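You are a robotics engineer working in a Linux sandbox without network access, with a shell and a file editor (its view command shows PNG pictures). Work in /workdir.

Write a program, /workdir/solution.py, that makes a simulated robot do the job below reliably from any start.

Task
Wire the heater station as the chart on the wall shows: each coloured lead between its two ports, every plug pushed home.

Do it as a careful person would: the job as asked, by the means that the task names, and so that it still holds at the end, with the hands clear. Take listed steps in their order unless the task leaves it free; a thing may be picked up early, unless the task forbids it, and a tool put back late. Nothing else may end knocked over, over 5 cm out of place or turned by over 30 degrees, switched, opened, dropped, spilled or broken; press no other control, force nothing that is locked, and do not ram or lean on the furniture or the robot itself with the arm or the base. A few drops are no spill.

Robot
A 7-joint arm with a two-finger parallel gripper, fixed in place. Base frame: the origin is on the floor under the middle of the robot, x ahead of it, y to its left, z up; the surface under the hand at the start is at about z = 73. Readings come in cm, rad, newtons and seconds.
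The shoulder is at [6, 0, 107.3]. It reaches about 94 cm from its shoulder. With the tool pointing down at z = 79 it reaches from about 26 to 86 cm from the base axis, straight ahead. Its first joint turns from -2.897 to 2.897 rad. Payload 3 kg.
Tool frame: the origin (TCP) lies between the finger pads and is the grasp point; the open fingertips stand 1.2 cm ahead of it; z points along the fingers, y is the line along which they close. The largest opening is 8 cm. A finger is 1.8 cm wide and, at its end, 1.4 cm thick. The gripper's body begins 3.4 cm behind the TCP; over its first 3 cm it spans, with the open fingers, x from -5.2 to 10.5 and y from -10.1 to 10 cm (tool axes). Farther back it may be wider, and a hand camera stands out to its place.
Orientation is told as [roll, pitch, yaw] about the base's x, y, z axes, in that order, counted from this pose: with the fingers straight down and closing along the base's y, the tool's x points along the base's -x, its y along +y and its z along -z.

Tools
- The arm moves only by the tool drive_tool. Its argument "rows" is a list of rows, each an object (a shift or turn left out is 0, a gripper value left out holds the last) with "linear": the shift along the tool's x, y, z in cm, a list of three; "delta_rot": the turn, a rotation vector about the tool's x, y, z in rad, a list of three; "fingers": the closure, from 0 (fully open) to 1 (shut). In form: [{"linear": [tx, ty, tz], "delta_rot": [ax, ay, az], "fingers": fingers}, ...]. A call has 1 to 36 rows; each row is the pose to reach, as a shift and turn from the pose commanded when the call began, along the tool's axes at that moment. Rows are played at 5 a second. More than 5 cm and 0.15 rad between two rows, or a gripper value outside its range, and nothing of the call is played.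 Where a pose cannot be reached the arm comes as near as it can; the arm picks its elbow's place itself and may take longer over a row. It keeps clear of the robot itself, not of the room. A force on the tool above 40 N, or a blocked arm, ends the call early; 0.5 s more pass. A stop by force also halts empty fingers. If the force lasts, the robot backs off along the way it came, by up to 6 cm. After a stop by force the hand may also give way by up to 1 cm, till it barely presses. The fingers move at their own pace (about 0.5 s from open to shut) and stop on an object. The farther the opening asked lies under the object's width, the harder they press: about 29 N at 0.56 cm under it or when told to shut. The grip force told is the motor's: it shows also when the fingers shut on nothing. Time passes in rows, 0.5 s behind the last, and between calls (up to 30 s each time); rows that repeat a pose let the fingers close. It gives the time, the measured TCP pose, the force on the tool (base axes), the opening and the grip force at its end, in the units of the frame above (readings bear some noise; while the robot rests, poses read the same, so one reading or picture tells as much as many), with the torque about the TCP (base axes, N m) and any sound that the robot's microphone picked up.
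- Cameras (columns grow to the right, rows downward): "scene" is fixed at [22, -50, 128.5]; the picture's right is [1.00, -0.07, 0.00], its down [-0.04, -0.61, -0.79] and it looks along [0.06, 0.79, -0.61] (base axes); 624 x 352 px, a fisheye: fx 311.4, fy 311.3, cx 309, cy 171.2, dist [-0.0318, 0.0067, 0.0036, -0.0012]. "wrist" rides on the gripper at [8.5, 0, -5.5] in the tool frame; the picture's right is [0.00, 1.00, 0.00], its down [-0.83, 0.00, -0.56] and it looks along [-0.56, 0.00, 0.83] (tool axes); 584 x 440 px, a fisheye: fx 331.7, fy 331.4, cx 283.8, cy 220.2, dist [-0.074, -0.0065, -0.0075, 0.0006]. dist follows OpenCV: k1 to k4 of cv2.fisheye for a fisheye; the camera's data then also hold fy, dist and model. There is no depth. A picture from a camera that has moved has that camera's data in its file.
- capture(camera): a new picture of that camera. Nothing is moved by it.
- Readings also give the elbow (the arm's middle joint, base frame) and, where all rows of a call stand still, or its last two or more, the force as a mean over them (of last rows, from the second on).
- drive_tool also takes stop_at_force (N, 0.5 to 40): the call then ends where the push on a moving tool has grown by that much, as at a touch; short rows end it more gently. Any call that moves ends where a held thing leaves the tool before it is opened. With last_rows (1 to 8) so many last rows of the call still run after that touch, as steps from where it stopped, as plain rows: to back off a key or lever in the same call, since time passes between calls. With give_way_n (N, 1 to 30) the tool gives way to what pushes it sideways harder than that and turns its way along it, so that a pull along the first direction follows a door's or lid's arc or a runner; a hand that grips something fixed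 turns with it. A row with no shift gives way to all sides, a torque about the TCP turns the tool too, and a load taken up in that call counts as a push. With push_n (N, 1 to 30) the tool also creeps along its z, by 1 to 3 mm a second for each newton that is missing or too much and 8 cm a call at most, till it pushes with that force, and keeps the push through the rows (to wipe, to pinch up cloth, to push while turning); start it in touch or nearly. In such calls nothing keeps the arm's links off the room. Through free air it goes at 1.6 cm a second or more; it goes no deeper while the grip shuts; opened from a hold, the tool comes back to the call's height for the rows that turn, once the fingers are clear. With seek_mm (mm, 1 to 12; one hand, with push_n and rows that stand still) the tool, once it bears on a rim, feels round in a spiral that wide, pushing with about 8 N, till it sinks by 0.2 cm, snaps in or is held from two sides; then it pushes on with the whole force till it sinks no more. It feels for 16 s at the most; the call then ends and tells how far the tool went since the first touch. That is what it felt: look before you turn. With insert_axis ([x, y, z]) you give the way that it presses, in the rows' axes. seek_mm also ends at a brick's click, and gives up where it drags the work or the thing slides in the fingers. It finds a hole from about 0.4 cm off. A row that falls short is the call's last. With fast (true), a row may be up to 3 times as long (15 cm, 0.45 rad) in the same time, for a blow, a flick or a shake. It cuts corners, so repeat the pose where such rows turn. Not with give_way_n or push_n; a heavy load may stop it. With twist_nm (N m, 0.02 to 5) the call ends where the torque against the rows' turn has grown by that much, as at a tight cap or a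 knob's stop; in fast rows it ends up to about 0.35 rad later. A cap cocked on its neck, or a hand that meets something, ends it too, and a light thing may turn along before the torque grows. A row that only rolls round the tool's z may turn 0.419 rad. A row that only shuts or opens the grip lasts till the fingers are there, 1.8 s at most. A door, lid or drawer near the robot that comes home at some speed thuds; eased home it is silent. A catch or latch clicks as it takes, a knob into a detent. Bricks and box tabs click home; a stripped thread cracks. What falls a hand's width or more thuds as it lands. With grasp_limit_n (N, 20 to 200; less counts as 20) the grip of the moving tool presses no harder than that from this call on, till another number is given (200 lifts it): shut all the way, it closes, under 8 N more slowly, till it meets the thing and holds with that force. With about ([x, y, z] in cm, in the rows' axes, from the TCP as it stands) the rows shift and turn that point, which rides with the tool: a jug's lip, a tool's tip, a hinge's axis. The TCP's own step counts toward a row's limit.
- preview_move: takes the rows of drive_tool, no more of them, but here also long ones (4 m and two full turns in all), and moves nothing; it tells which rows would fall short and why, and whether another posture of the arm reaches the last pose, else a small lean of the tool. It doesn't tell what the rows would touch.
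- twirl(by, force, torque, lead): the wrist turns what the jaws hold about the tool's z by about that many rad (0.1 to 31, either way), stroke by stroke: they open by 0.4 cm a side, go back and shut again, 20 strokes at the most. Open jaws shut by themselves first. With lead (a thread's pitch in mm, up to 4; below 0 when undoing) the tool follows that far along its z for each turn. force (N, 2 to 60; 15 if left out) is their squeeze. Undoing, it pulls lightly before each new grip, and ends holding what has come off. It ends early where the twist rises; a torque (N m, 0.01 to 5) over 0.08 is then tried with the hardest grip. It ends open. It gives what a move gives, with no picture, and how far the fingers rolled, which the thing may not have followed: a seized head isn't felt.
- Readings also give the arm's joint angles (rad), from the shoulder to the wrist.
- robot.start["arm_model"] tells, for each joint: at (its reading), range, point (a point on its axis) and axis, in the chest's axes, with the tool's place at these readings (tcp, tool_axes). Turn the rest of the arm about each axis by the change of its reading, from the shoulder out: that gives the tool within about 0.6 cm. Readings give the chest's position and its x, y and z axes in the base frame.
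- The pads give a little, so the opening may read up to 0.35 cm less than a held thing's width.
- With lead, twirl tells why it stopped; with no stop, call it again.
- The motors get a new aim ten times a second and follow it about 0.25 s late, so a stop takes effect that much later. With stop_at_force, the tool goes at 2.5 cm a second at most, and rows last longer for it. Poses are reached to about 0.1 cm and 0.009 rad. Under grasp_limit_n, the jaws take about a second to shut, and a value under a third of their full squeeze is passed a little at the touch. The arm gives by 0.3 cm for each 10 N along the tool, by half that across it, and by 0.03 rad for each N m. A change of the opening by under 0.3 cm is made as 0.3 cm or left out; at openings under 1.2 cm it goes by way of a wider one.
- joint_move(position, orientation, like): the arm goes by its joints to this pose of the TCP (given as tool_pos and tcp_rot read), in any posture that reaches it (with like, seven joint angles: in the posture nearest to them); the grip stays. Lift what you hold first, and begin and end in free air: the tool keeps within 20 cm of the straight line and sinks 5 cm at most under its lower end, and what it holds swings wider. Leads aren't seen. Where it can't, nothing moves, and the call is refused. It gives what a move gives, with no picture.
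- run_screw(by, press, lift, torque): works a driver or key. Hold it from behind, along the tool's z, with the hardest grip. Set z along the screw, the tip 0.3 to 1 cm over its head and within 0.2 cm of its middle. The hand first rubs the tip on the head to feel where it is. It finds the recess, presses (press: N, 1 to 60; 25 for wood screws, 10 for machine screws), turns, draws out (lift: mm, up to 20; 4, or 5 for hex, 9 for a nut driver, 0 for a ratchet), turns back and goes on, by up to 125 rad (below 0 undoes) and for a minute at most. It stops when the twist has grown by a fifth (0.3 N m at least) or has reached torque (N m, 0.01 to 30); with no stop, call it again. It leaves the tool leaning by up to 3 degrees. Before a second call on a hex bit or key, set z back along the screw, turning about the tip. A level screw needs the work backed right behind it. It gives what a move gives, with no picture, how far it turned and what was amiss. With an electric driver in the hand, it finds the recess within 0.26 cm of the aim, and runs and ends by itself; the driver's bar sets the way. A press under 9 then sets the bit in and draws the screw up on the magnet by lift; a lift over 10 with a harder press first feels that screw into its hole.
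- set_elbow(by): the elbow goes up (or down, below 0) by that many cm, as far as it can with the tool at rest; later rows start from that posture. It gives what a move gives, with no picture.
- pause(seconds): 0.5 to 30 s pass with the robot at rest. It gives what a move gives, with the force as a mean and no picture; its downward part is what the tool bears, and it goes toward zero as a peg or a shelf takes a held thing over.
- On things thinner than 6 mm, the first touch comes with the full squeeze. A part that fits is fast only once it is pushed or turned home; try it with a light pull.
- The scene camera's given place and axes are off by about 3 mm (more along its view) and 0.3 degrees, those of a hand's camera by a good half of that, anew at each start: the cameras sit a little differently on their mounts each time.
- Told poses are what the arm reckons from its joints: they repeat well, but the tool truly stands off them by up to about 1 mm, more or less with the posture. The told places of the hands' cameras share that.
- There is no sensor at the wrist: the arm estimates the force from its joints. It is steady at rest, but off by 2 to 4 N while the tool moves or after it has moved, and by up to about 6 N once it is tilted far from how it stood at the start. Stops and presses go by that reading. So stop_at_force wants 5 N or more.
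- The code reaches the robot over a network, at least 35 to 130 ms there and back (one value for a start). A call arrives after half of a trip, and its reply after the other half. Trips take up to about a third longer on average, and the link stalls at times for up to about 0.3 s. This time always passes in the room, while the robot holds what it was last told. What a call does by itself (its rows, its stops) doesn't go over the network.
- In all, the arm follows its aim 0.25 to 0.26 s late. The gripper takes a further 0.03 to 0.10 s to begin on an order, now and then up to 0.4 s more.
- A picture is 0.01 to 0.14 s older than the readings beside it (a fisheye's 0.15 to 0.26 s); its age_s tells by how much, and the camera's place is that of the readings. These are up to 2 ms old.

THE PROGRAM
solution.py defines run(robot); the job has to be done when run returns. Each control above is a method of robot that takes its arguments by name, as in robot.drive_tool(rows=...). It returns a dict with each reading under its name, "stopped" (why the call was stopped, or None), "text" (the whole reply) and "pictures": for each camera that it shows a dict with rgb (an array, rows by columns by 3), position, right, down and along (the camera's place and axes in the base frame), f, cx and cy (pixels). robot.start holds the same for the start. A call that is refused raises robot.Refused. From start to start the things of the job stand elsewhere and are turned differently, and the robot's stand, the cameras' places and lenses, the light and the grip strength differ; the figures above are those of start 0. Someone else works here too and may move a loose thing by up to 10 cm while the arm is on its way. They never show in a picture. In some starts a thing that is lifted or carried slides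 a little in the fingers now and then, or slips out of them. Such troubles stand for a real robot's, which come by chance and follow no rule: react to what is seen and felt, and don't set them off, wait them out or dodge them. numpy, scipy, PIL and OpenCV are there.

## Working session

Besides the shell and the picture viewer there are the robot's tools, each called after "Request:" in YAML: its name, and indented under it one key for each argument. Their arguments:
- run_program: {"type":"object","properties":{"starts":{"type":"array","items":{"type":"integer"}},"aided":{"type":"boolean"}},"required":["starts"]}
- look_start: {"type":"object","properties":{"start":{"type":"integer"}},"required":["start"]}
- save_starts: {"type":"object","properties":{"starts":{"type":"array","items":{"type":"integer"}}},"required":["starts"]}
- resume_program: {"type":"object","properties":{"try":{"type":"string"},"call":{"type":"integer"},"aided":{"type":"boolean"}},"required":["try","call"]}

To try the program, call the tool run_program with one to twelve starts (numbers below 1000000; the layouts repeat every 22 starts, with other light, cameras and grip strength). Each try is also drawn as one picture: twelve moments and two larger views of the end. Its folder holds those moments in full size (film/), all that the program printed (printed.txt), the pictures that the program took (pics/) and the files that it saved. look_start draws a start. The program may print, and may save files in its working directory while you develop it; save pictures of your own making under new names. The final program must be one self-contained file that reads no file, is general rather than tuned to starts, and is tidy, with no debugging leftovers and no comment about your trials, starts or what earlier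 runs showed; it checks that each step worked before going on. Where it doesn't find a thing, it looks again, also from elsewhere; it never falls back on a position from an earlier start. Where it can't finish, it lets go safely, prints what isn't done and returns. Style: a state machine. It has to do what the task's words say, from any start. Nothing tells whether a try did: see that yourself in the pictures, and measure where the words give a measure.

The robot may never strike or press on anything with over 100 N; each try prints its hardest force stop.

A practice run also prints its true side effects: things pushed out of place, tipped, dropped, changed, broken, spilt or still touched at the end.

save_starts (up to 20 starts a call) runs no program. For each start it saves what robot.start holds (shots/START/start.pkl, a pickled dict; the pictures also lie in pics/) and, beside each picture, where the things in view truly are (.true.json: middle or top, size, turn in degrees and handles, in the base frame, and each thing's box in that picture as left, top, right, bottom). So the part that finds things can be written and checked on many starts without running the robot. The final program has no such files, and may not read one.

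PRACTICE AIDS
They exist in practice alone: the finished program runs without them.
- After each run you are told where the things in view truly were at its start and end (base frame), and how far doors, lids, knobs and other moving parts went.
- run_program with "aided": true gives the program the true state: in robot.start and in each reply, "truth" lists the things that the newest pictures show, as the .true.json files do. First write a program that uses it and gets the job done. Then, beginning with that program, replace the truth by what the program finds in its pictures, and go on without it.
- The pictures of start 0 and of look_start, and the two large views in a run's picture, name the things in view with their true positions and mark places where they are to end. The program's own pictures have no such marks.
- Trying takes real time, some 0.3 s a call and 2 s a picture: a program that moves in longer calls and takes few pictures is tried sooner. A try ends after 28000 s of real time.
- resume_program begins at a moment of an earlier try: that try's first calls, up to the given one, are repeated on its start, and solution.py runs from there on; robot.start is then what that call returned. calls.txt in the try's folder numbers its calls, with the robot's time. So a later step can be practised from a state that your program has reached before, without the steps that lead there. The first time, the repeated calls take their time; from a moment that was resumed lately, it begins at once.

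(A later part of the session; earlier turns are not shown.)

View /workdir/dev/a.png

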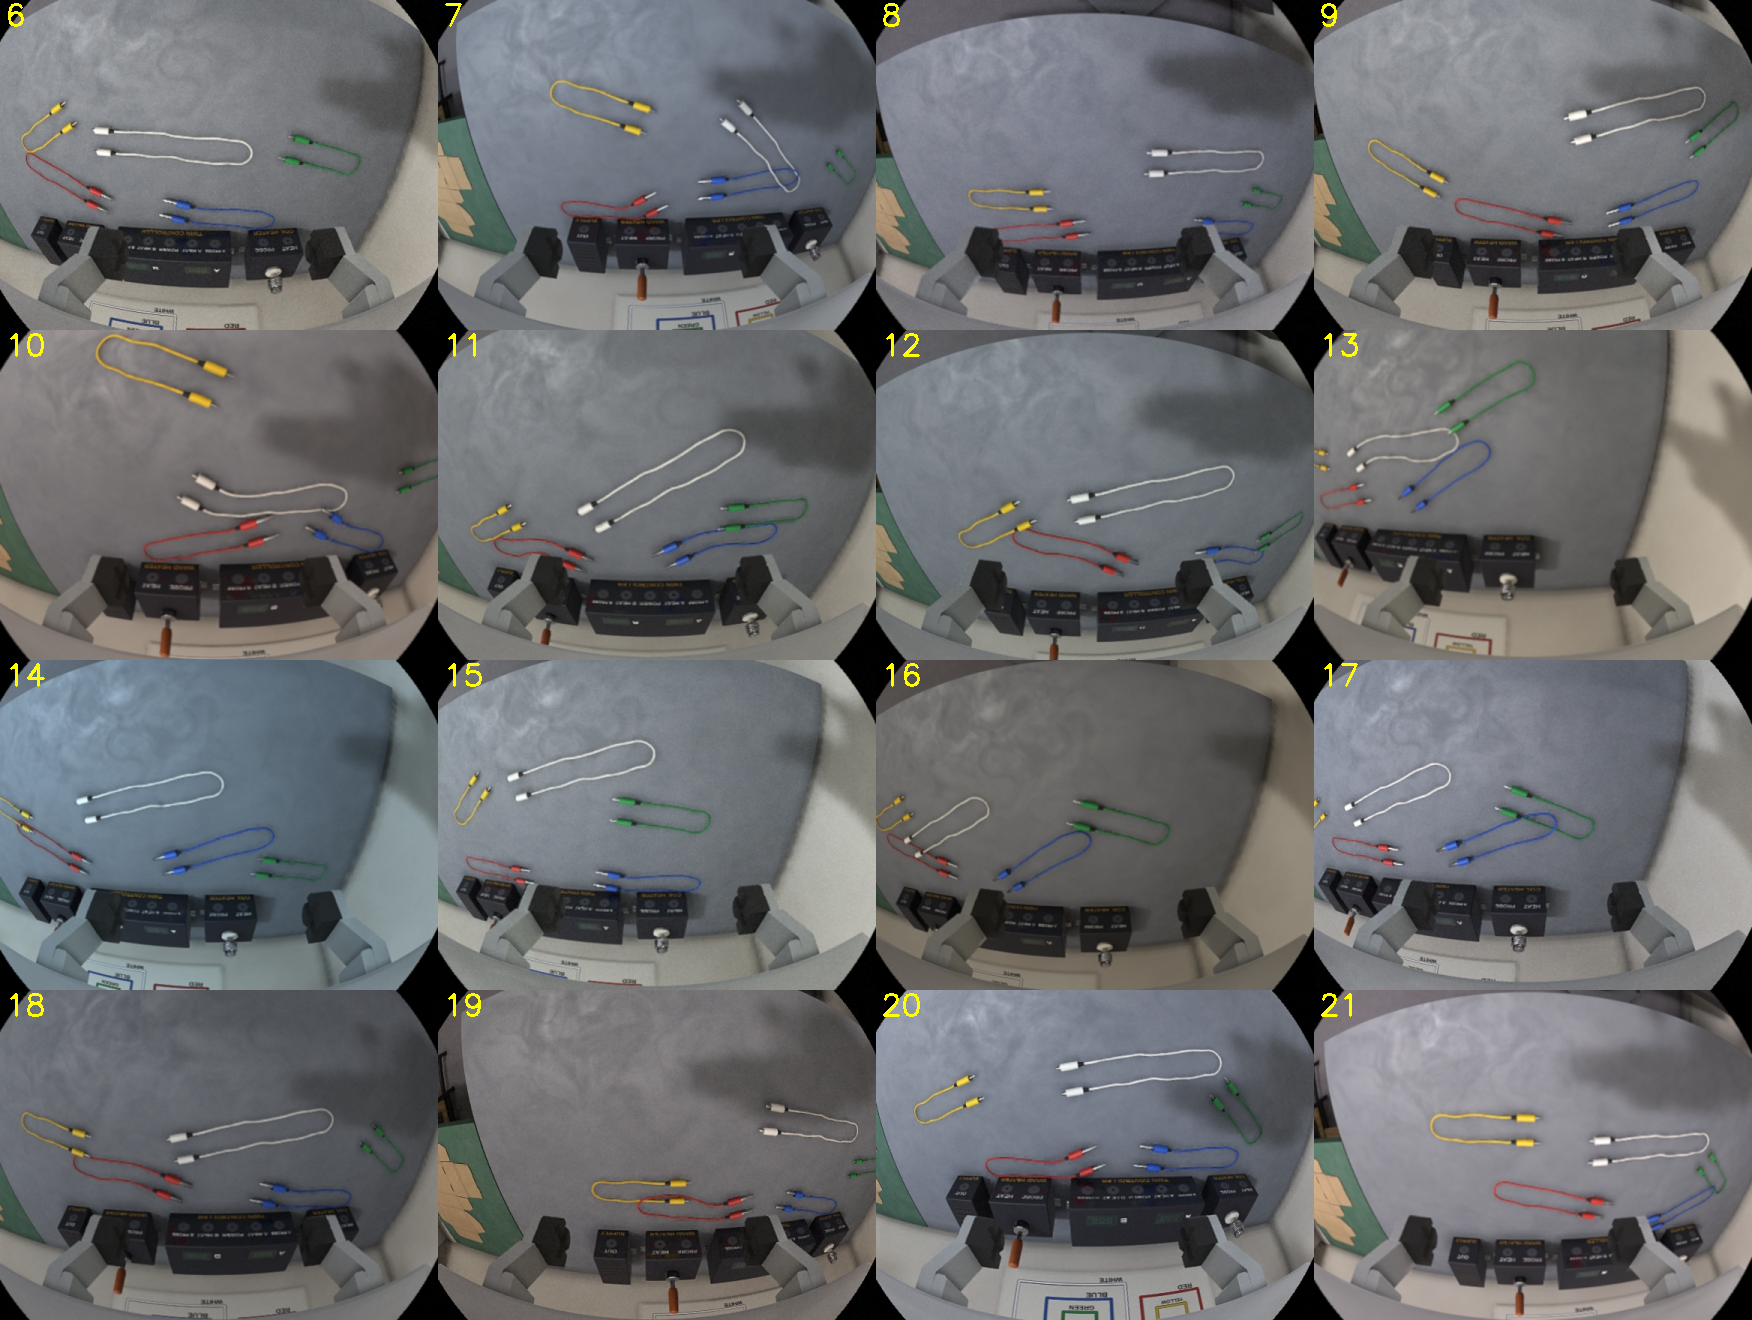

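View /workdir/dev/b.png

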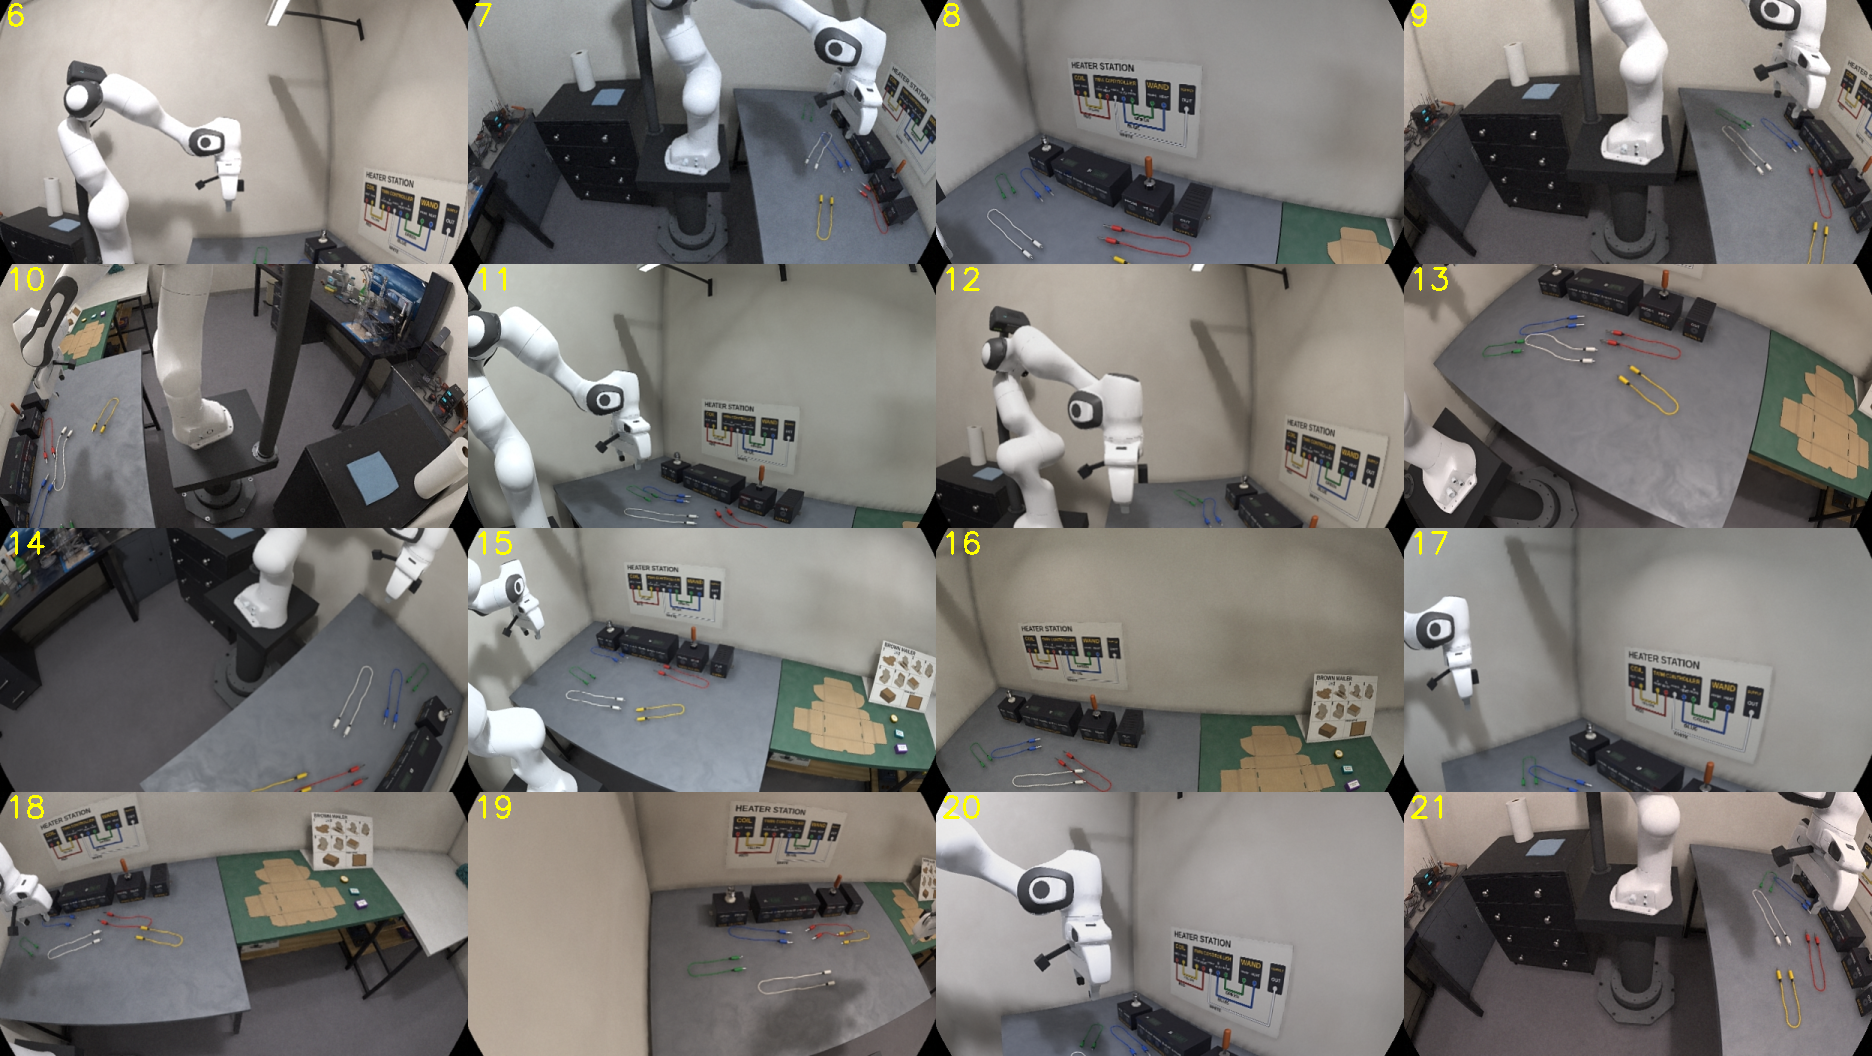

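```bash
cd /workdir; cat > dev/lib0.py <<'E'
import numpy as np, cv2, pickle, time
from scipy.spatial.transform import Rotation as Rot
R0=np.diag([-1.,1,-1])
def rot_of(r): return Rot.from_euler('xyz',r['tcp_rot']).as_matrix()@R0
def tool_R(heading,tilt,flip=False):
    R=Rot.from_euler('z',heading).as_matrix()@Rot.from_euler('y',-tilt).as_matrix()@R0
    if flip: R=R@np.diag([-1.,-1,1])
    return R
class Arm:
    def __init__(s,robot):
        s.robot=robot; s.r=robot.start; s.log=[]
    @property
    def p(s): return np.array(s.r['tool_pos'])
    @property
    def R(s): return rot_of(s.r)
    def rows(s,p,R,step=4.5,astep=0.14,fingers=None):
        d=s.R.T@(np.array(p,float)-s.p); w=Rot.from_matrix(s.R.T@R).as_rotvec()
        n=int(max(1,np.ceil(np.linalg.norm(d)/step),np.ceil(np.linalg.norm(w)/astep)))
        rows=[{'linear':list(map(float,d*k/n)),'delta_rot':list(map(float,w*k/n))} for k in range(1,n+1)]
        if fingers is not None:
            for r in rows: r['fingers']=fingers
        return rows
    def go(s,p,R,step=4.5,fingers=None,**kw):
        rows=s.rows(p,R,step,fingers=fingers)
        s.r=s.robot.drive_tool(rows=rows,**kw); s.keep(s.r)
        print('go',np.round(p,2),'->',s.p,s.r['tcp_rot'],s.r['stopped'],s.r['force'],s.r['joint angles'],list(s.r.get('pictures',{})))
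        return s.r
    def keep(s,r): s.log.append(r)
    def cap(s,c='wrist'):
        r=s.robot.capture(camera=c); s.keep(r); return r
    def save(s): pickle.dump(s.log,open('log.pkl','wb'))
E
cat dev/lib0.py > solution.py; cat >> solution.py <<'E'
def run(robot):
    a=Arm(robot); d=np.radians
    r=a.go([50,0,100],tool_R(0,0)); print(r['text']); print(r.keys())
    r=a.cap(); print(r['text']); print(r.keys())
    a.go([70,5,102],tool_R(0,d(55))); a.cap()
    for y in (22,5,-15):
        a.go([72,y,86],tool_R(0,d(20))); a.cap(); a.cap('scene')
    for y in (-25,-15,-3,8,22):
        a.go([75,y,80],tool_R(0,d(20))); a.cap()
    a.go([70,0,90],tool_R(0,d(20)))
    for y in (-30,30):
      for t in (0,10,20):
        r=robot.preview_move(rows=a.rows([81,y,77],tool_R(0,d(t)))); print(y,t,r['text'])
    a.go([60,-10,85],tool_R(0,0)); a.cap()
    a.go([60,-10,85],tool_R(d(-90),0)); a.cap(); a.cap('scene')
    a.go([55,-17,78],tool_R(d(-90),d(20)),fingers=0.6); a.cap(); a.cap('scene')
    a.go([60,-10,90],tool_R(0,0),fingers=0.8); a.cap(); a.cap('scene')
    a.save()
E
```

```text
(no output)
```

Request:
run_program:
  starts: [2]
  aided: true

```text
start 2: the program ran to its end; ended at 32 s after 41 calls; force stops 0; side effects: none; picture: runs/004_start2/film.png
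truly, at the start (base frame, cm): red lead middle [77.2, -31.0, 73.3]; red plug middle [71.9, -19.9, 73.8], turned 32.0 degrees; red plug middle [75.7, -17.1, 73.8], turned -63.0 degrees; yellow lead middle [59.0, -50.6, 73.3]; yellow plug middle [63.0, -40.8, 73.6], turned -97.0 degrees; yellow plug middle [66.9, -43.5, 73.6], turned 172.0 degrees; blue lead middle [74.6, 11.5, 73.4]; blue plug middle [67.9, -0.3, 73.8], turned -38.0 degrees; blue plug middle [72.3, -2.1, 73.8], turned -33.0 degrees; green lead middle [68.1, 19.6, 73.3]; green plug middle [65.0, 9.5, 73.6], turned -127.0 degrees; green plug middle [69.8, 9.2, 73.6], turned -83.0 degrees; white lead middle [52.6, -0.4, 73.3]; white plug middle [53.4, -16.2, 73.7], turned -150.0 degrees; white plug middle [58.1, -15.2, 73.7], turned 4.0 degrees
truly, at the end (base frame, cm): red lead middle [77.2, -31.0, 73.3]; red plug middle [71.9, -19.9, 73.8], turned 32.0 degrees; red plug middle [75.7, -17.1, 73.8], turned -63.0 degrees; yellow lead middle [59.0, -50.6, 73.3]; yellow plug middle [63.0, -40.8, 73.6], turned -97.0 degrees; yellow plug middle [66.9, -43.5, 73.6], turned 172.0 degrees; blue lead middle [74.6, 11.5, 73.4]; blue plug middle [67.9, -0.3, 73.8], turned -38.0 degrees; blue plug middle [72.3, -2.1, 73.8], turned -33.0 degrees; green lead middle [68.1, 19.6, 73.3]; green plug middle [65.0, 9.5, 73.6], turned -127.0 degrees; green plug middle [69.8, 9.2, 73.6], turned -83.0 degrees; white lead middle [52.6, -0.4, 73.3]; white plug middle [53.4, -16.2, 73.7], turned -150.0 degrees; white plug middle [58.1, -15.2, 73.7], turned 4.0 degrees
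-> [ 69.94   5.11 102.04] [0.0, -0.958, 0.005] None [-2.3, 2.3, -1.8] [0.824, 0.351, -0.845, 2.351, -0.34, -0.443, 0.527] []
go [72 22 86] -> [72.12 21.9  86.02] [0.002, -0.354, -0.005] None [-0.8, 0.7, -0.7] [0.401, 0.614, -0.087, 1.881, -0.211, 0.319, 0.534] []
go [72  5 86] -> [72.07  5.27 85.99] [-0.004, -0.349, 0.002] None [-0.1, 1.2, -0.8] [0.058, 0.536, 0.014, 2.032, -0.147, 0.229, 0.204] []
go [ 72 -15  86] -> [ 71.98 -15.05  86.03] [0.0, -0.349, 0.002] None [0.0, 1.2, -1.1] [-0.45, 0.579, 0.22, 1.97, -0.086, 0.267, -0.209] []
go [ 75 -25  80] -> [ 75.02 -25.02  79.96] [0.0, -0.349, 0.003] None [-1.1, 0.5, -1.9] [-0.571, 0.848, 0.232, 1.669, -0.084, 0.321, -0.372] []
go [ 75 -15  80] -> [ 75.02 -15.12  80.  ] [-0.004, -0.349, 0.002] None [-0.8, 1.1, -1.1] [-0.384, 0.773, 0.166, 1.808, -0.093, 0.232, -0.199] []
go [75 -3 80] -> [75.06 -3.02 80.1 ] [0.005, -0.347, -0.01] None [-0.6, 0.1, -2.2] [-0.117, 0.73, 0.066, 1.88, -0.094, 0.187, 0.024] []
go [75  8 80] -> [74.92  8.1  80.  ] [0.0, -0.349, -0.004] None [-0.9, 0.1, 0.2] [0.145, 0.735, -0.035, 1.866, -0.103, 0.194, 0.225] []
go [75 22 80] -> [75.   21.92 80.01] [-0.004, -0.347, 0.003] None [-0.6, 0.3, -1.4] [0.424, 0.806, -0.124, 1.721, -0.108, 0.291, 0.449] []
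go [70  0 90] -> [ 7.009e+01 -4.000e-02  8.991e+01] [0.002, -0.351, 0.007] None [0.0, 1.8, -1.6] [-0.037, 0.403, 0.035, 2.131, -0.024, 0.257, 0.009] []
-30 0 would fall short: row 8 (row 8: the arm is stretched; short by 0.7 cm and 0.0 rad; no clear posture reaches the last pose from here; it does with the tool turned by [0.0, -0.524, 0.0] rad about the base axes)
-30 10 every row is in reach
-30 20 every row is in reach
30 0 would fall short: row 8 (row 8: the arm is stretched; short by 0.8 cm and 0.0 rad; no clear posture reaches the last pose from here; it does with the tool turned by [0.367, -0.367, 0.0] rad about the base axes)
30 10 every row is in reach
30 20 every row is in reach
go [ 60 -10  85] -> [59.98 -9.95 84.96] [0.002, 0.0, -0.002] None [-0.3, 0.4, -0.8] [-0.197, 0.361, 0.014, 2.225, -0.005, 0.555, -0.176] []
go [ 60 -10  85] -> [59.98 -9.92 84.99] [0.002, -0.004, -1.571] None [0.5, 1.5, -0.6] [0.091, 0.374, -0.262, 2.227, 0.173, 0.559, 1.269] []
go [ 55 -17  78] -> [ 54.97 -17.09  78.03] [-0.003, -0.346, -1.572] None [0.2, 0.4, -1.1] [0.339, 0.569, -0.585, 2.353, -0.159, 0.248, 1.564] []
go [ 60 -10  90] -> [60.01 -9.99 89.95] [0.0, -0.003, 0.003] None [0.1, 0.5, -1.0] [-0.213, 0.255, 0.03, 2.225, -0.012, 0.66, -0.176] []
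```

```bash
cd /workdir; ls runs/004_start2 runs/004_start2/pics; head -c 2500 runs/004_start2/printed.txt; cat runs/004_start2/calls.txt | head -20 | cut -c1-200; cat > dev/mm.py <<'E'
import sys,cv2,numpy as np
# mm.py out cols scale files...
out,cols,sc=sys.argv[1],int(sys.argv[2]),float(sys.argv[3])
ims=[]
for f in sys.argv[4:]:
    im=cv2.imread(f)
    if 'wrist' in f: im=im[::-1,::-1].copy()
    im=cv2.resize(im,None,fx=sc,fy=sc,interpolation=cv2.INTER_CUBIC if sc>1 else cv2.INTER_AREA)
    cv2.putText(im,f.split('/')[-1][:14],(5,18),0,.55,(0,255,255),1); ims.append(im)
H=max(i.shape[0] for i in ims);W=max(i.shape[1] for i in ims)
ims=[np.pad(i,((0,H-i.shape[0]),(0,W-i.shape[1]),(0,0))) for i in ims]
while len(ims)%cols: ims.append(ims[0]*0)
cv2.imwrite(out,np.vstack([np.hstack(ims[i:i+cols]) for i in range(0,len(ims),cols)]))
E
```

```text
runs/004_start2:
calls.txt
film
film.png
log.pkl
pics
printed.txt
solution.py

runs/004_start2/pics:
000_scene.json
000_scene.png
000_wrist.json
000_wrist.png
002_wrist.json
002_wrist.png
005_wrist.json
005_wrist.png
007_wrist.json
007_wrist.png
008_scene.json
008_scene.png
010_wrist.json
010_wrist.png
011_scene.json
011_scene.png
013_wrist.json
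013_wrist.png
014_scene.json
014_scene.png
016_wrist.json
016_wrist.png
018_wrist.json
018_wrist.png
020_wrist.json
020_wrist.png
023_wrist.json
023_wrist.png
025_wrist.json
025_wrist.png
035_wrist.json
035_wrist.png
037_wrist.json
037_wrist.png
038_scene.json
038_scene.png
040_wrist.json
040_wrist.png
041_scene.json
041_scene.png
043_wrist.json
043_wrist.png
044_scene.json
044_scene.png
go [ 50   0 100] -> [ 4.994e+01 -3.000e-02  9.999e+01] [0.001, 0.0, -0.002] None [0.3, 0.6, -0.8] [0.501, -0.258, -0.499, 2.52, -0.162, 0.855, 0.122] []
time: 3.1
tool_pos: [49.94, -0.03, 99.99]
tcp_rot: [0.001, 0.0, -0.002]
force: [0.3, 0.6, -0.8]
ft_torque: [-0.18, 0.01, 0.15]
grip_width: 8.0
grasp_force: 0.1
joint angles: [0.501, -0.258, -0.499, 2.52, -0.162, 0.855, 0.122]
elbow: [6.99, -4.0, 139.7]
joints allow a turn about the tool's z of: [2.094, -4.363]
chest position: [0.01, -0.01, 107.28]
chest axes: [[1.0, 0.0, 0.0], [0.0, 1.0, 0.0], [0.0, 0.0, 1.0]]
dict_keys(['stopped', 'text', 'time', 'tool_pos', 'tcp_rot', 'force', 'ft_torque', 'grip_width', 'grasp_force', 'joint angles', 'elbow', "joints allow a turn about the tool's z of", 'chest position', 'chest axes', 'truth', 'pictures'])
taken
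dict_keys(['stopped', 'text', 'taken', 'truth', 'pictures'])
go [ 70   5 102] -> [ 69.94   5.11 102.04] [0.0, -0.958, 0.005] None [-2.3, 2.3, -1.8] [0.824, 0.351, -0.845, 2.351, -0.34, -0.443, 0.527] []
go [72 22 86] -> [72.12 21.9  86.02] [0.002, -0.354, -0.005] None [-0.8, 0.7, -0.7] [0.401, 0.614, -0.087, 1.881, -0.211, 0.319, 0.534] []
go [72  5 86] -> [72.07  5.27 85.99] [-0.004, -0.349, 0.002] None [-0.1, 1.2, -0.8] [0.058, 0.536, 0.014, 2.032, -0.147, 0.229, 0.204] []
go [ 72 -15  86] -> [ 71.98 -15.05  86.03] [0.0, -0.349, 0.002] None [0.0, 1.2, -1.1] [-0.45, 0.579, 0.22, 1.97, -0.086, 0.267, -0.209] []
go [ 75 -25  80] -> [ 75.02 -25.02  79.96] [0.0, -0.349, 0.003] None [-1.1, 0.5, -1.9] [-0.571, 0.848, 0.232, 1.669, -0.084, 0.321, -0.372] []
go [ 75 -15  80] -> [ 75.02 -15.12  80.  ] [-0.004, -0.349, 0.002] None [-0.8, 1.1, -1.1] [-0.384, 0.773, 0.166, 1.808, -0.093, 0.232, -0.199] []
go [75 -3 80] -> [75.06 -3.02 80.1 ] [0.005, -0.347, -0.01] None [-0.6, 0.1, -2.2] [-0.117, 0.73, 0.066, 1.88, -0.094, 0.187, 0.024] []
go [75  8 80] -> [74.92  8.1  80.  ] [0.0, -0.349, -0.004] None [-0.9, 0.1, 0.2] [0.145, 0.735, -0.035, 1.866, -0.103, 0.194, 0.225] []
go [75 22 80] -> [75.   21.92 80.01] [-0.004, -0.347, 0.003] None [-0.6, 0.3, -1.4] [0.424, 0.806, -0.124, 1.721, -0.108, 0.291, 0.449] []
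go [70  0 90] -> [ 7.009e+01 -4.000e-02  8.991e+01] [0.002, -0.351, 0.007] None [0.0, 1.8, -1.6] [-0.037, 0.403, 0.035, 2.131, -0.024, 0.257, 0.009] []
-30 0 would fall short: row 8 (row 8: the arm is stretched; short by 0.7 cm and 0.0 rad; no clear posture reaches the last pose from here; it does with the tool turned by [0.0, -0.524, 0.0] rad about the base axes)
-30 11 3.1 s drive_tool
2 3.2 s capture
3 5.3 s drive_tool
4 5.4 s capture
5 7.3 s drive_tool
6 7.4 s capture
7 7.5 s capture
8 9.7 s drive_tool
9 9.7 s capture
10 9.8 s capture
11 11.5 s drive_tool
12 11.6 s capture
13 11.7 s capture
14 13.6 s drive_tool
15 13.7 s capture
16 14.9 s drive_tool
17 14.9 s capture
18 16.1 s drive_tool
19 16.2 s capture
20 17.4 s drive_tool
```

```bash
cd /workdir; P=runs/004_start2/pics; python3 dev/mm.py dev/a.png 3 1 $P/{005,007,010,013,016,018,020,023,025}_wrist.png;  python3 dev/mm.py dev/b.png 3 1 $P/{011,038,041}_scene.png $P/{037,040,043}_wrist.png
```

```text
(no output)
```

View /workdir/dev/a.png

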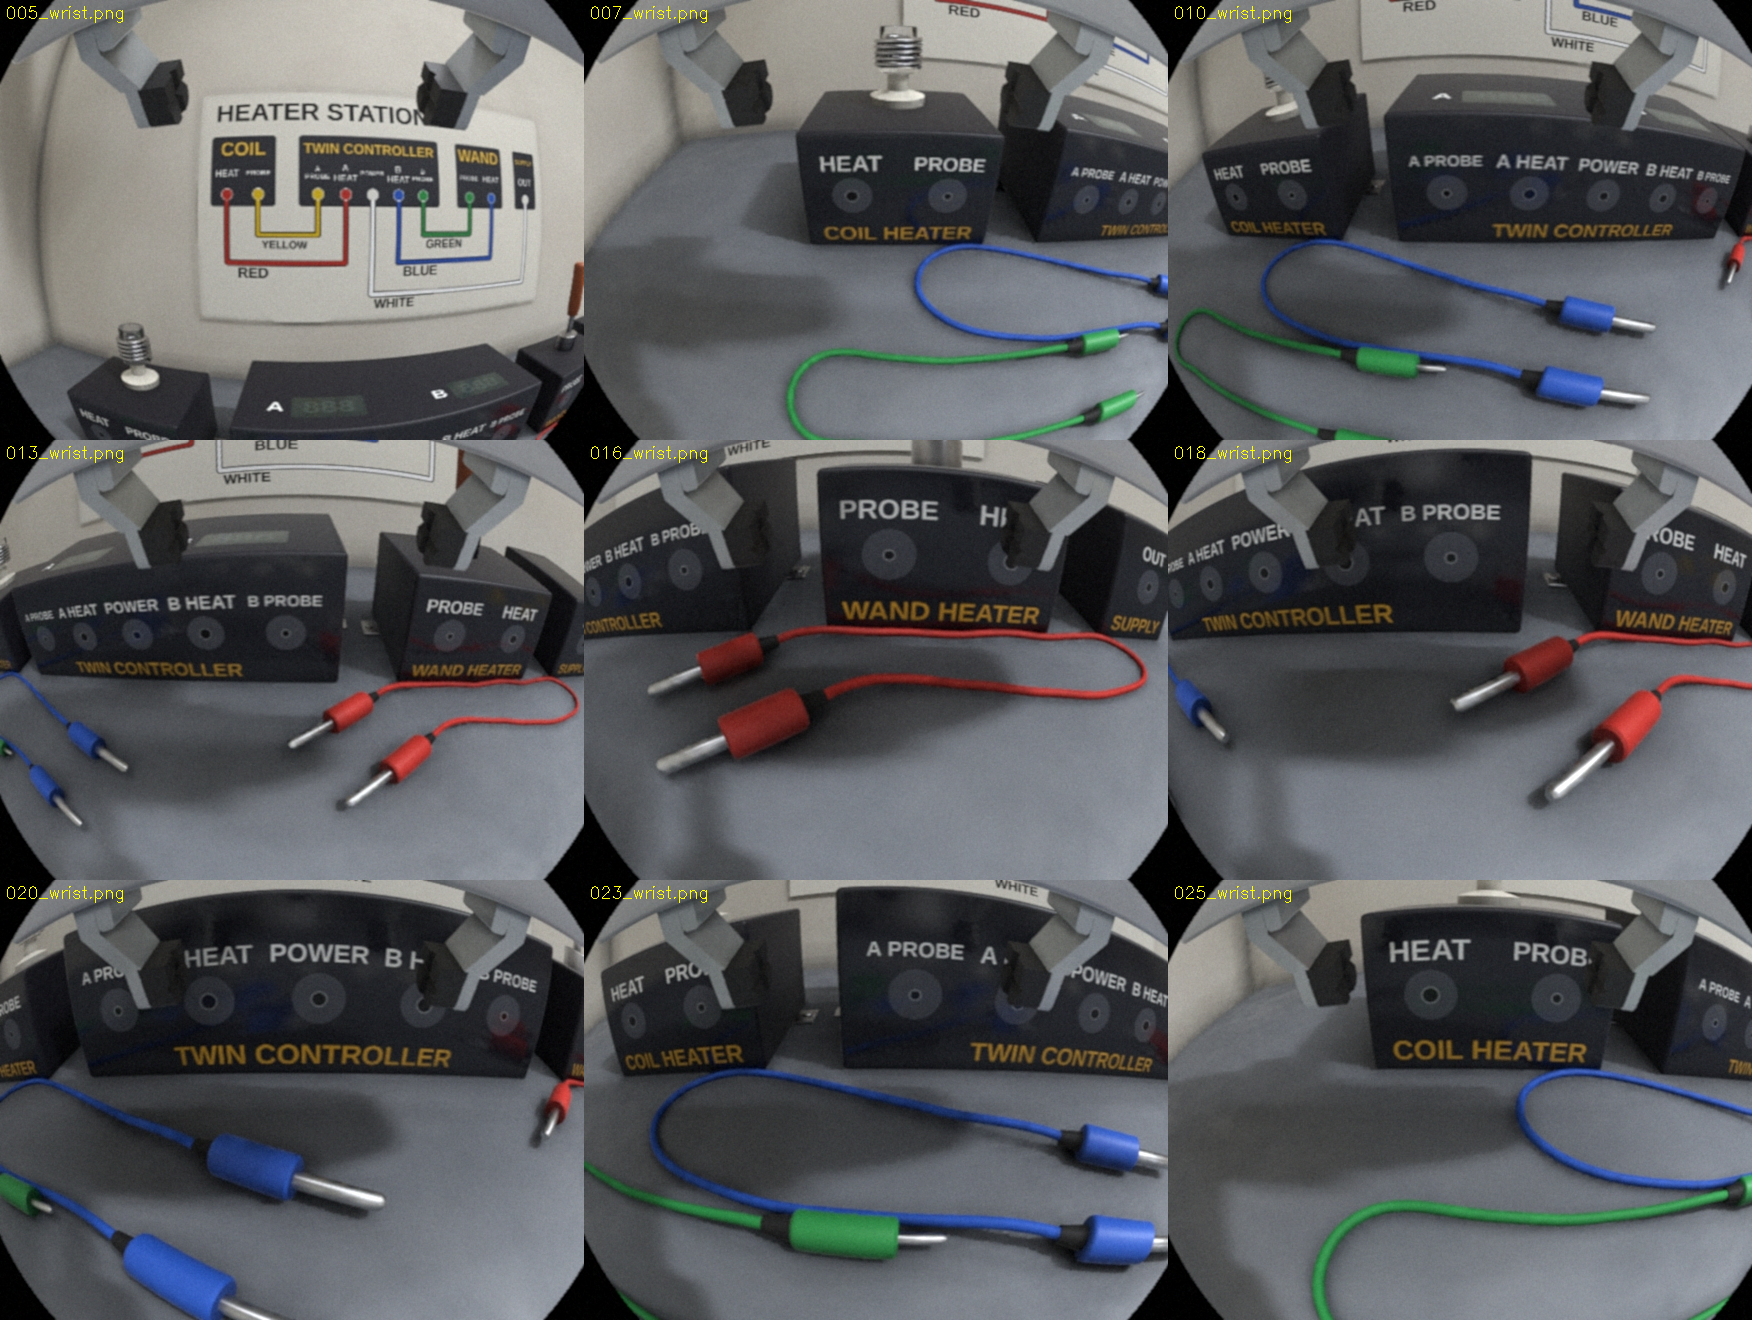

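View /workdir/dev/b.png

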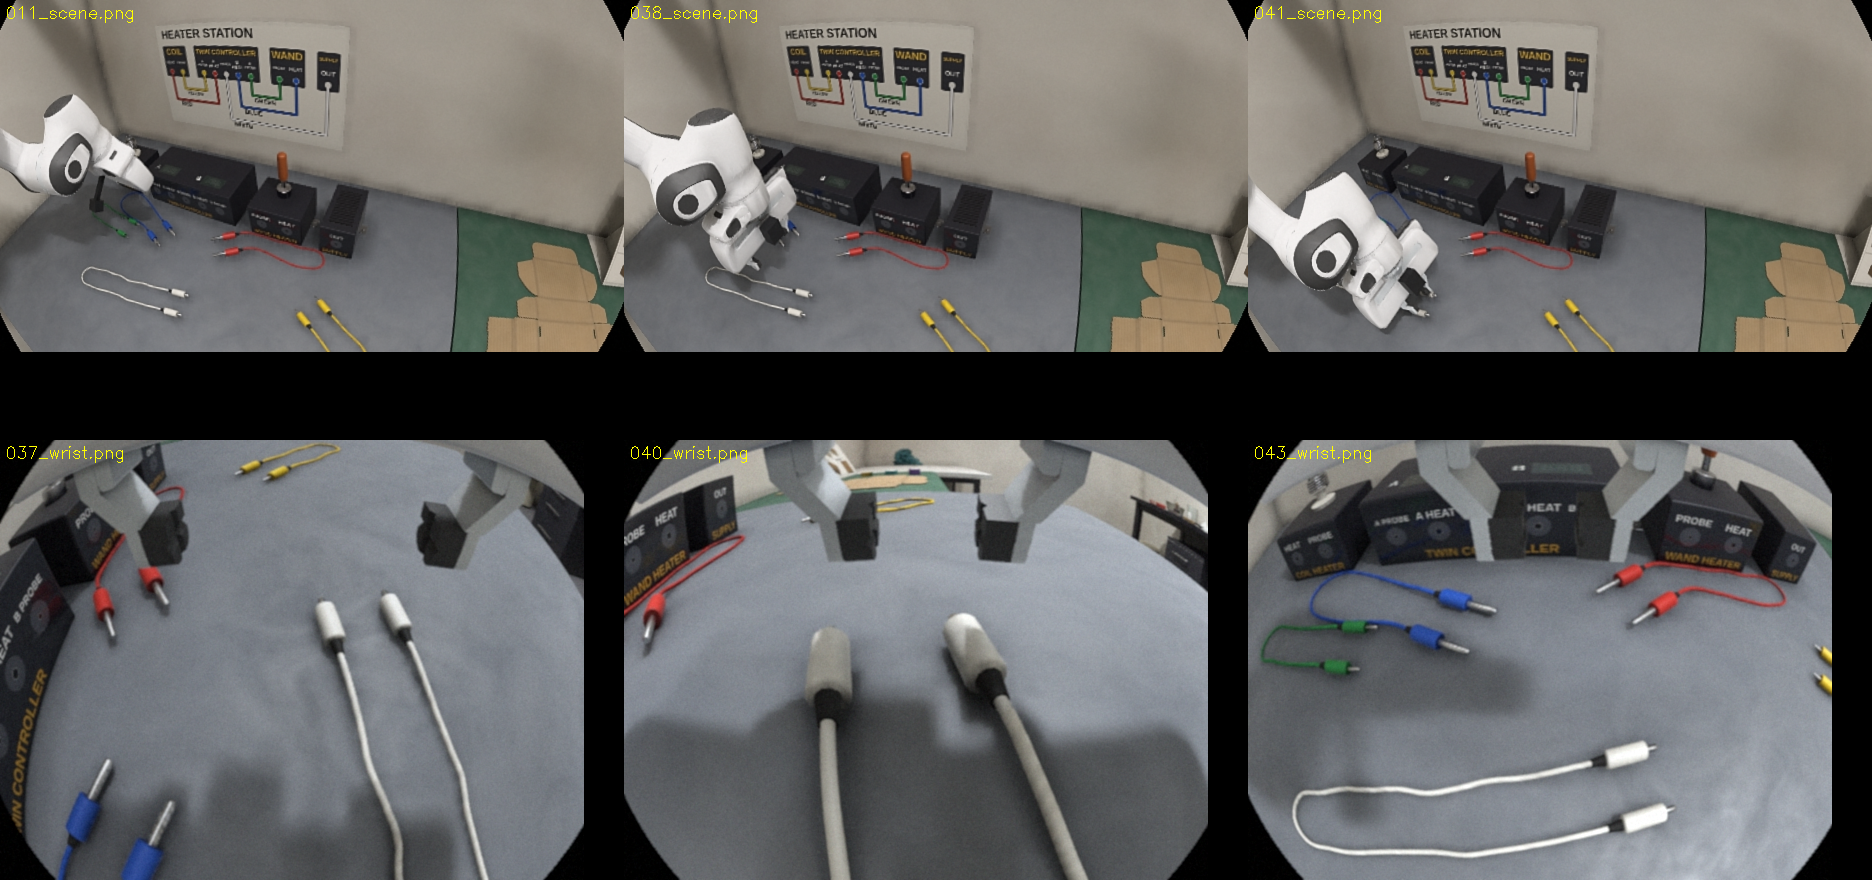

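```bash
cd /workdir; cat > dev/cam.py <<'E'
import numpy as np, cv2, json, pickle
class View:
    def __init__(s,p):
        s.rgb=np.asarray(p['rgb']); s.C=np.array(p['position'],float)
        s.A=np.array([p['right'],p['down'],p['along']],float)
        s.f=np.array([p['f'],p.get('fy',p['f'])]); s.c=np.array([p['cx'],p['cy']]); s.k=np.array(p['dist'])
    def project(s,P):
        q=(np.asarray(P,float)-s.C)@s.A.T
        r=np.hypot(q[...,0],q[...,1])+1e-12; t=np.arctan2(r,q[...,2]); t=np.minimum(t,1.3); t2=t*t
        td=t*(1+t2*(s.k[0]+t2*(s.k[1]+t2*(s.k[2]+t2*s.k[3]))))
        return q[...,:2]*(td/r)[...,None]*s.f+s.c
    def ray(s,uv):
        m=(np.asarray(uv,float)-s.c)/s.f; td=np.linalg.norm(m,axis=-1)+1e-12; t=td.copy()
        for _ in range(12):
            t2=t*t; t=np.minimum(td/(1+t2*(s.k[0]+t2*(s.k[1]+t2*(s.k[2]+t2*s.k[3])))),1.3)
        q=np.concatenate([m*(np.sin(t)/td)[...,None],np.cos(t)[...,None]],-1)
        return q@s.A
    def warp(s,P,img=None):
        uv=s.project(P).astype(np.float32)
        return cv2.remap(s.rgb if img is None else img,uv[...,0],uv[...,1],cv2.INTER_CUBIC)
def load(f):
    p=json.load(open(f.replace('.png','.json'))); p['rgb']=cv2.imread(f)[...,::-1].copy(); return View(p)
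def tri(obs):
    A=np.zeros((3,3));b=np.zeros(3)
    for v,uv in obs:
        d=v.ray(uv); M=np.eye(3)-np.outer(d,d); A+=M; b+=M@v.C
    P=np.linalg.solve(A,b); return P,[np.round(v.project(P)-uv,1) for v,uv in obs]
def save(f,im): cv2.imwrite(f,np.ascontiguousarray(im[...,::-1]) if im.ndim==3 else im)
E
cat > dev/t1.py <<'E'
from cam import *
V={n:load(f'../runs/004_start2/pics/{n:03d}_wrist.png') for n in (5,7,10,13,16,18,20,23,25)}
off={5:(0,0),7:(584,0),10:(1168,0),13:(0,440),16:(584,440),18:(1168,440),20:(0,880),23:(584,880),25:(1168,880)}
def o(n,x,y): return V[n],np.array([583-(x-off[n][0]),439-(y-off[n][1])])
pts={'coilheat':[o(7,851,195),o(25,1430,994),o(23,632,1021)],'coilprobe':[o(7,947,196),o(25,1556,998),o(10,1291,196)],
'aprobe':[o(10,1446,193),o(23,915,994),o(20,118,1011)],'aheat':[o(10,1529,194),o(20,208,1001)],'power':[o(10,1603,196),o(20,319,999),o(13,137,635)],
'bheat':[o(13,205,633),o(20,424,1005)],'bprobe':[o(13,286,633),o(18,1450,557),o(20,504,1016)],'wprobe':[o(13,450,636),o(16,888,554)],'wheat':[o(13,513,638),o(16,1010,563)],
'coilTL':[o(7,797,131),o(25,1362,914)],'ctrlTR':[o(13,347,553),o(18,1530,454)],'ctrlTL':[o(10,1385,116),o(23,838,889)],'wandTL':[o(13,391,566),o(16,818,468)],'ctrlBL':[o(10,1399,241),o(23,844,1066)]}
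for k,v in pts.items(): print(k,*[np.round(x,2) for x in tri(v)][:1],np.abs(tri(v)[1]).max())
y,z=np.meshgrid(np.arange(27,-42,-0.04),np.arange(84,72,-0.04))
import sys
out=[]
for n in (7,10,13,16,25):
    P=np.stack([np.full_like(y,81.9),y,z],-1); out.append(np.clip(V[n].warp(P)*1.6,0,255).astype(np.uint8))
save('a.png',np.vstack(out))
E
cd dev; python3 t1.py
```

```text
coilheat [79.75 23.77 77.53] 1.5
coilprobe [79.84 17.77 77.39] 1.3
aprobe [79.91  6.6  77.46] 1.1
aheat [79.77  1.33 77.47] 0.6
power [79.72 -3.84 77.48] 1.2
bheat [79.73 -9.01 77.47] 2.1
bprobe [ 79.8  -14.26  77.39] 2.1
wprobe [ 79.64 -25.26  77.55] 0.2
wheat [ 79.75 -31.27  77.45] 1.0
coilTL [80.08 26.83 81.73] 0.9
ctrlTR [ 80.54 -17.86  82.56] 1.0
ctrlTL [79.85 10.   82.67] 1.8
wandTL [ 82.79 -21.42  81.41] 5.5
ctrlBL [79.81 10.09 73.59] 1.2
```

```bash
cd /workdir/dev; sed -i 's/81.9/79.75/; s/np.arange(27,-42,-0.04)/np.arange(30,-45,-0.04)/' t1.py; python3 t1.py >/dev/null
cat > t2.py <<'E'
from cam import *
V={n:load(f'../runs/004_start2/pics/{n:03d}_wrist.png') for n in (5,7,10,13,16,18,20,23,25,43,40)}
out=[]
for n,y0 in ((25,23.77),(23,6.6),(20,-3.84),(18,-14.26)):
    y,z=np.meshgrid(np.arange(2,-2,-0.01)+y0,np.arange(2,-2,-0.01)+77.47)
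    P=np.stack([np.full_like(y,79.75),y,z],-1); out.append(np.clip(V[n].warp(P)*2.2,0,255).astype(np.uint8))
o2=[cv2.resize(np.clip(V[n].rgb[::-1,::-1][20:160,192:392]*1.5,0,255).astype(np.uint8),None,fx=4,fy=4,interpolation=cv2.INTER_CUBIC) for n in (43,40)]
save('b.png',np.vstack([np.hstack(out),np.hstack(o2)]))
E
python3 t2.py
```

```text
(no output)
```

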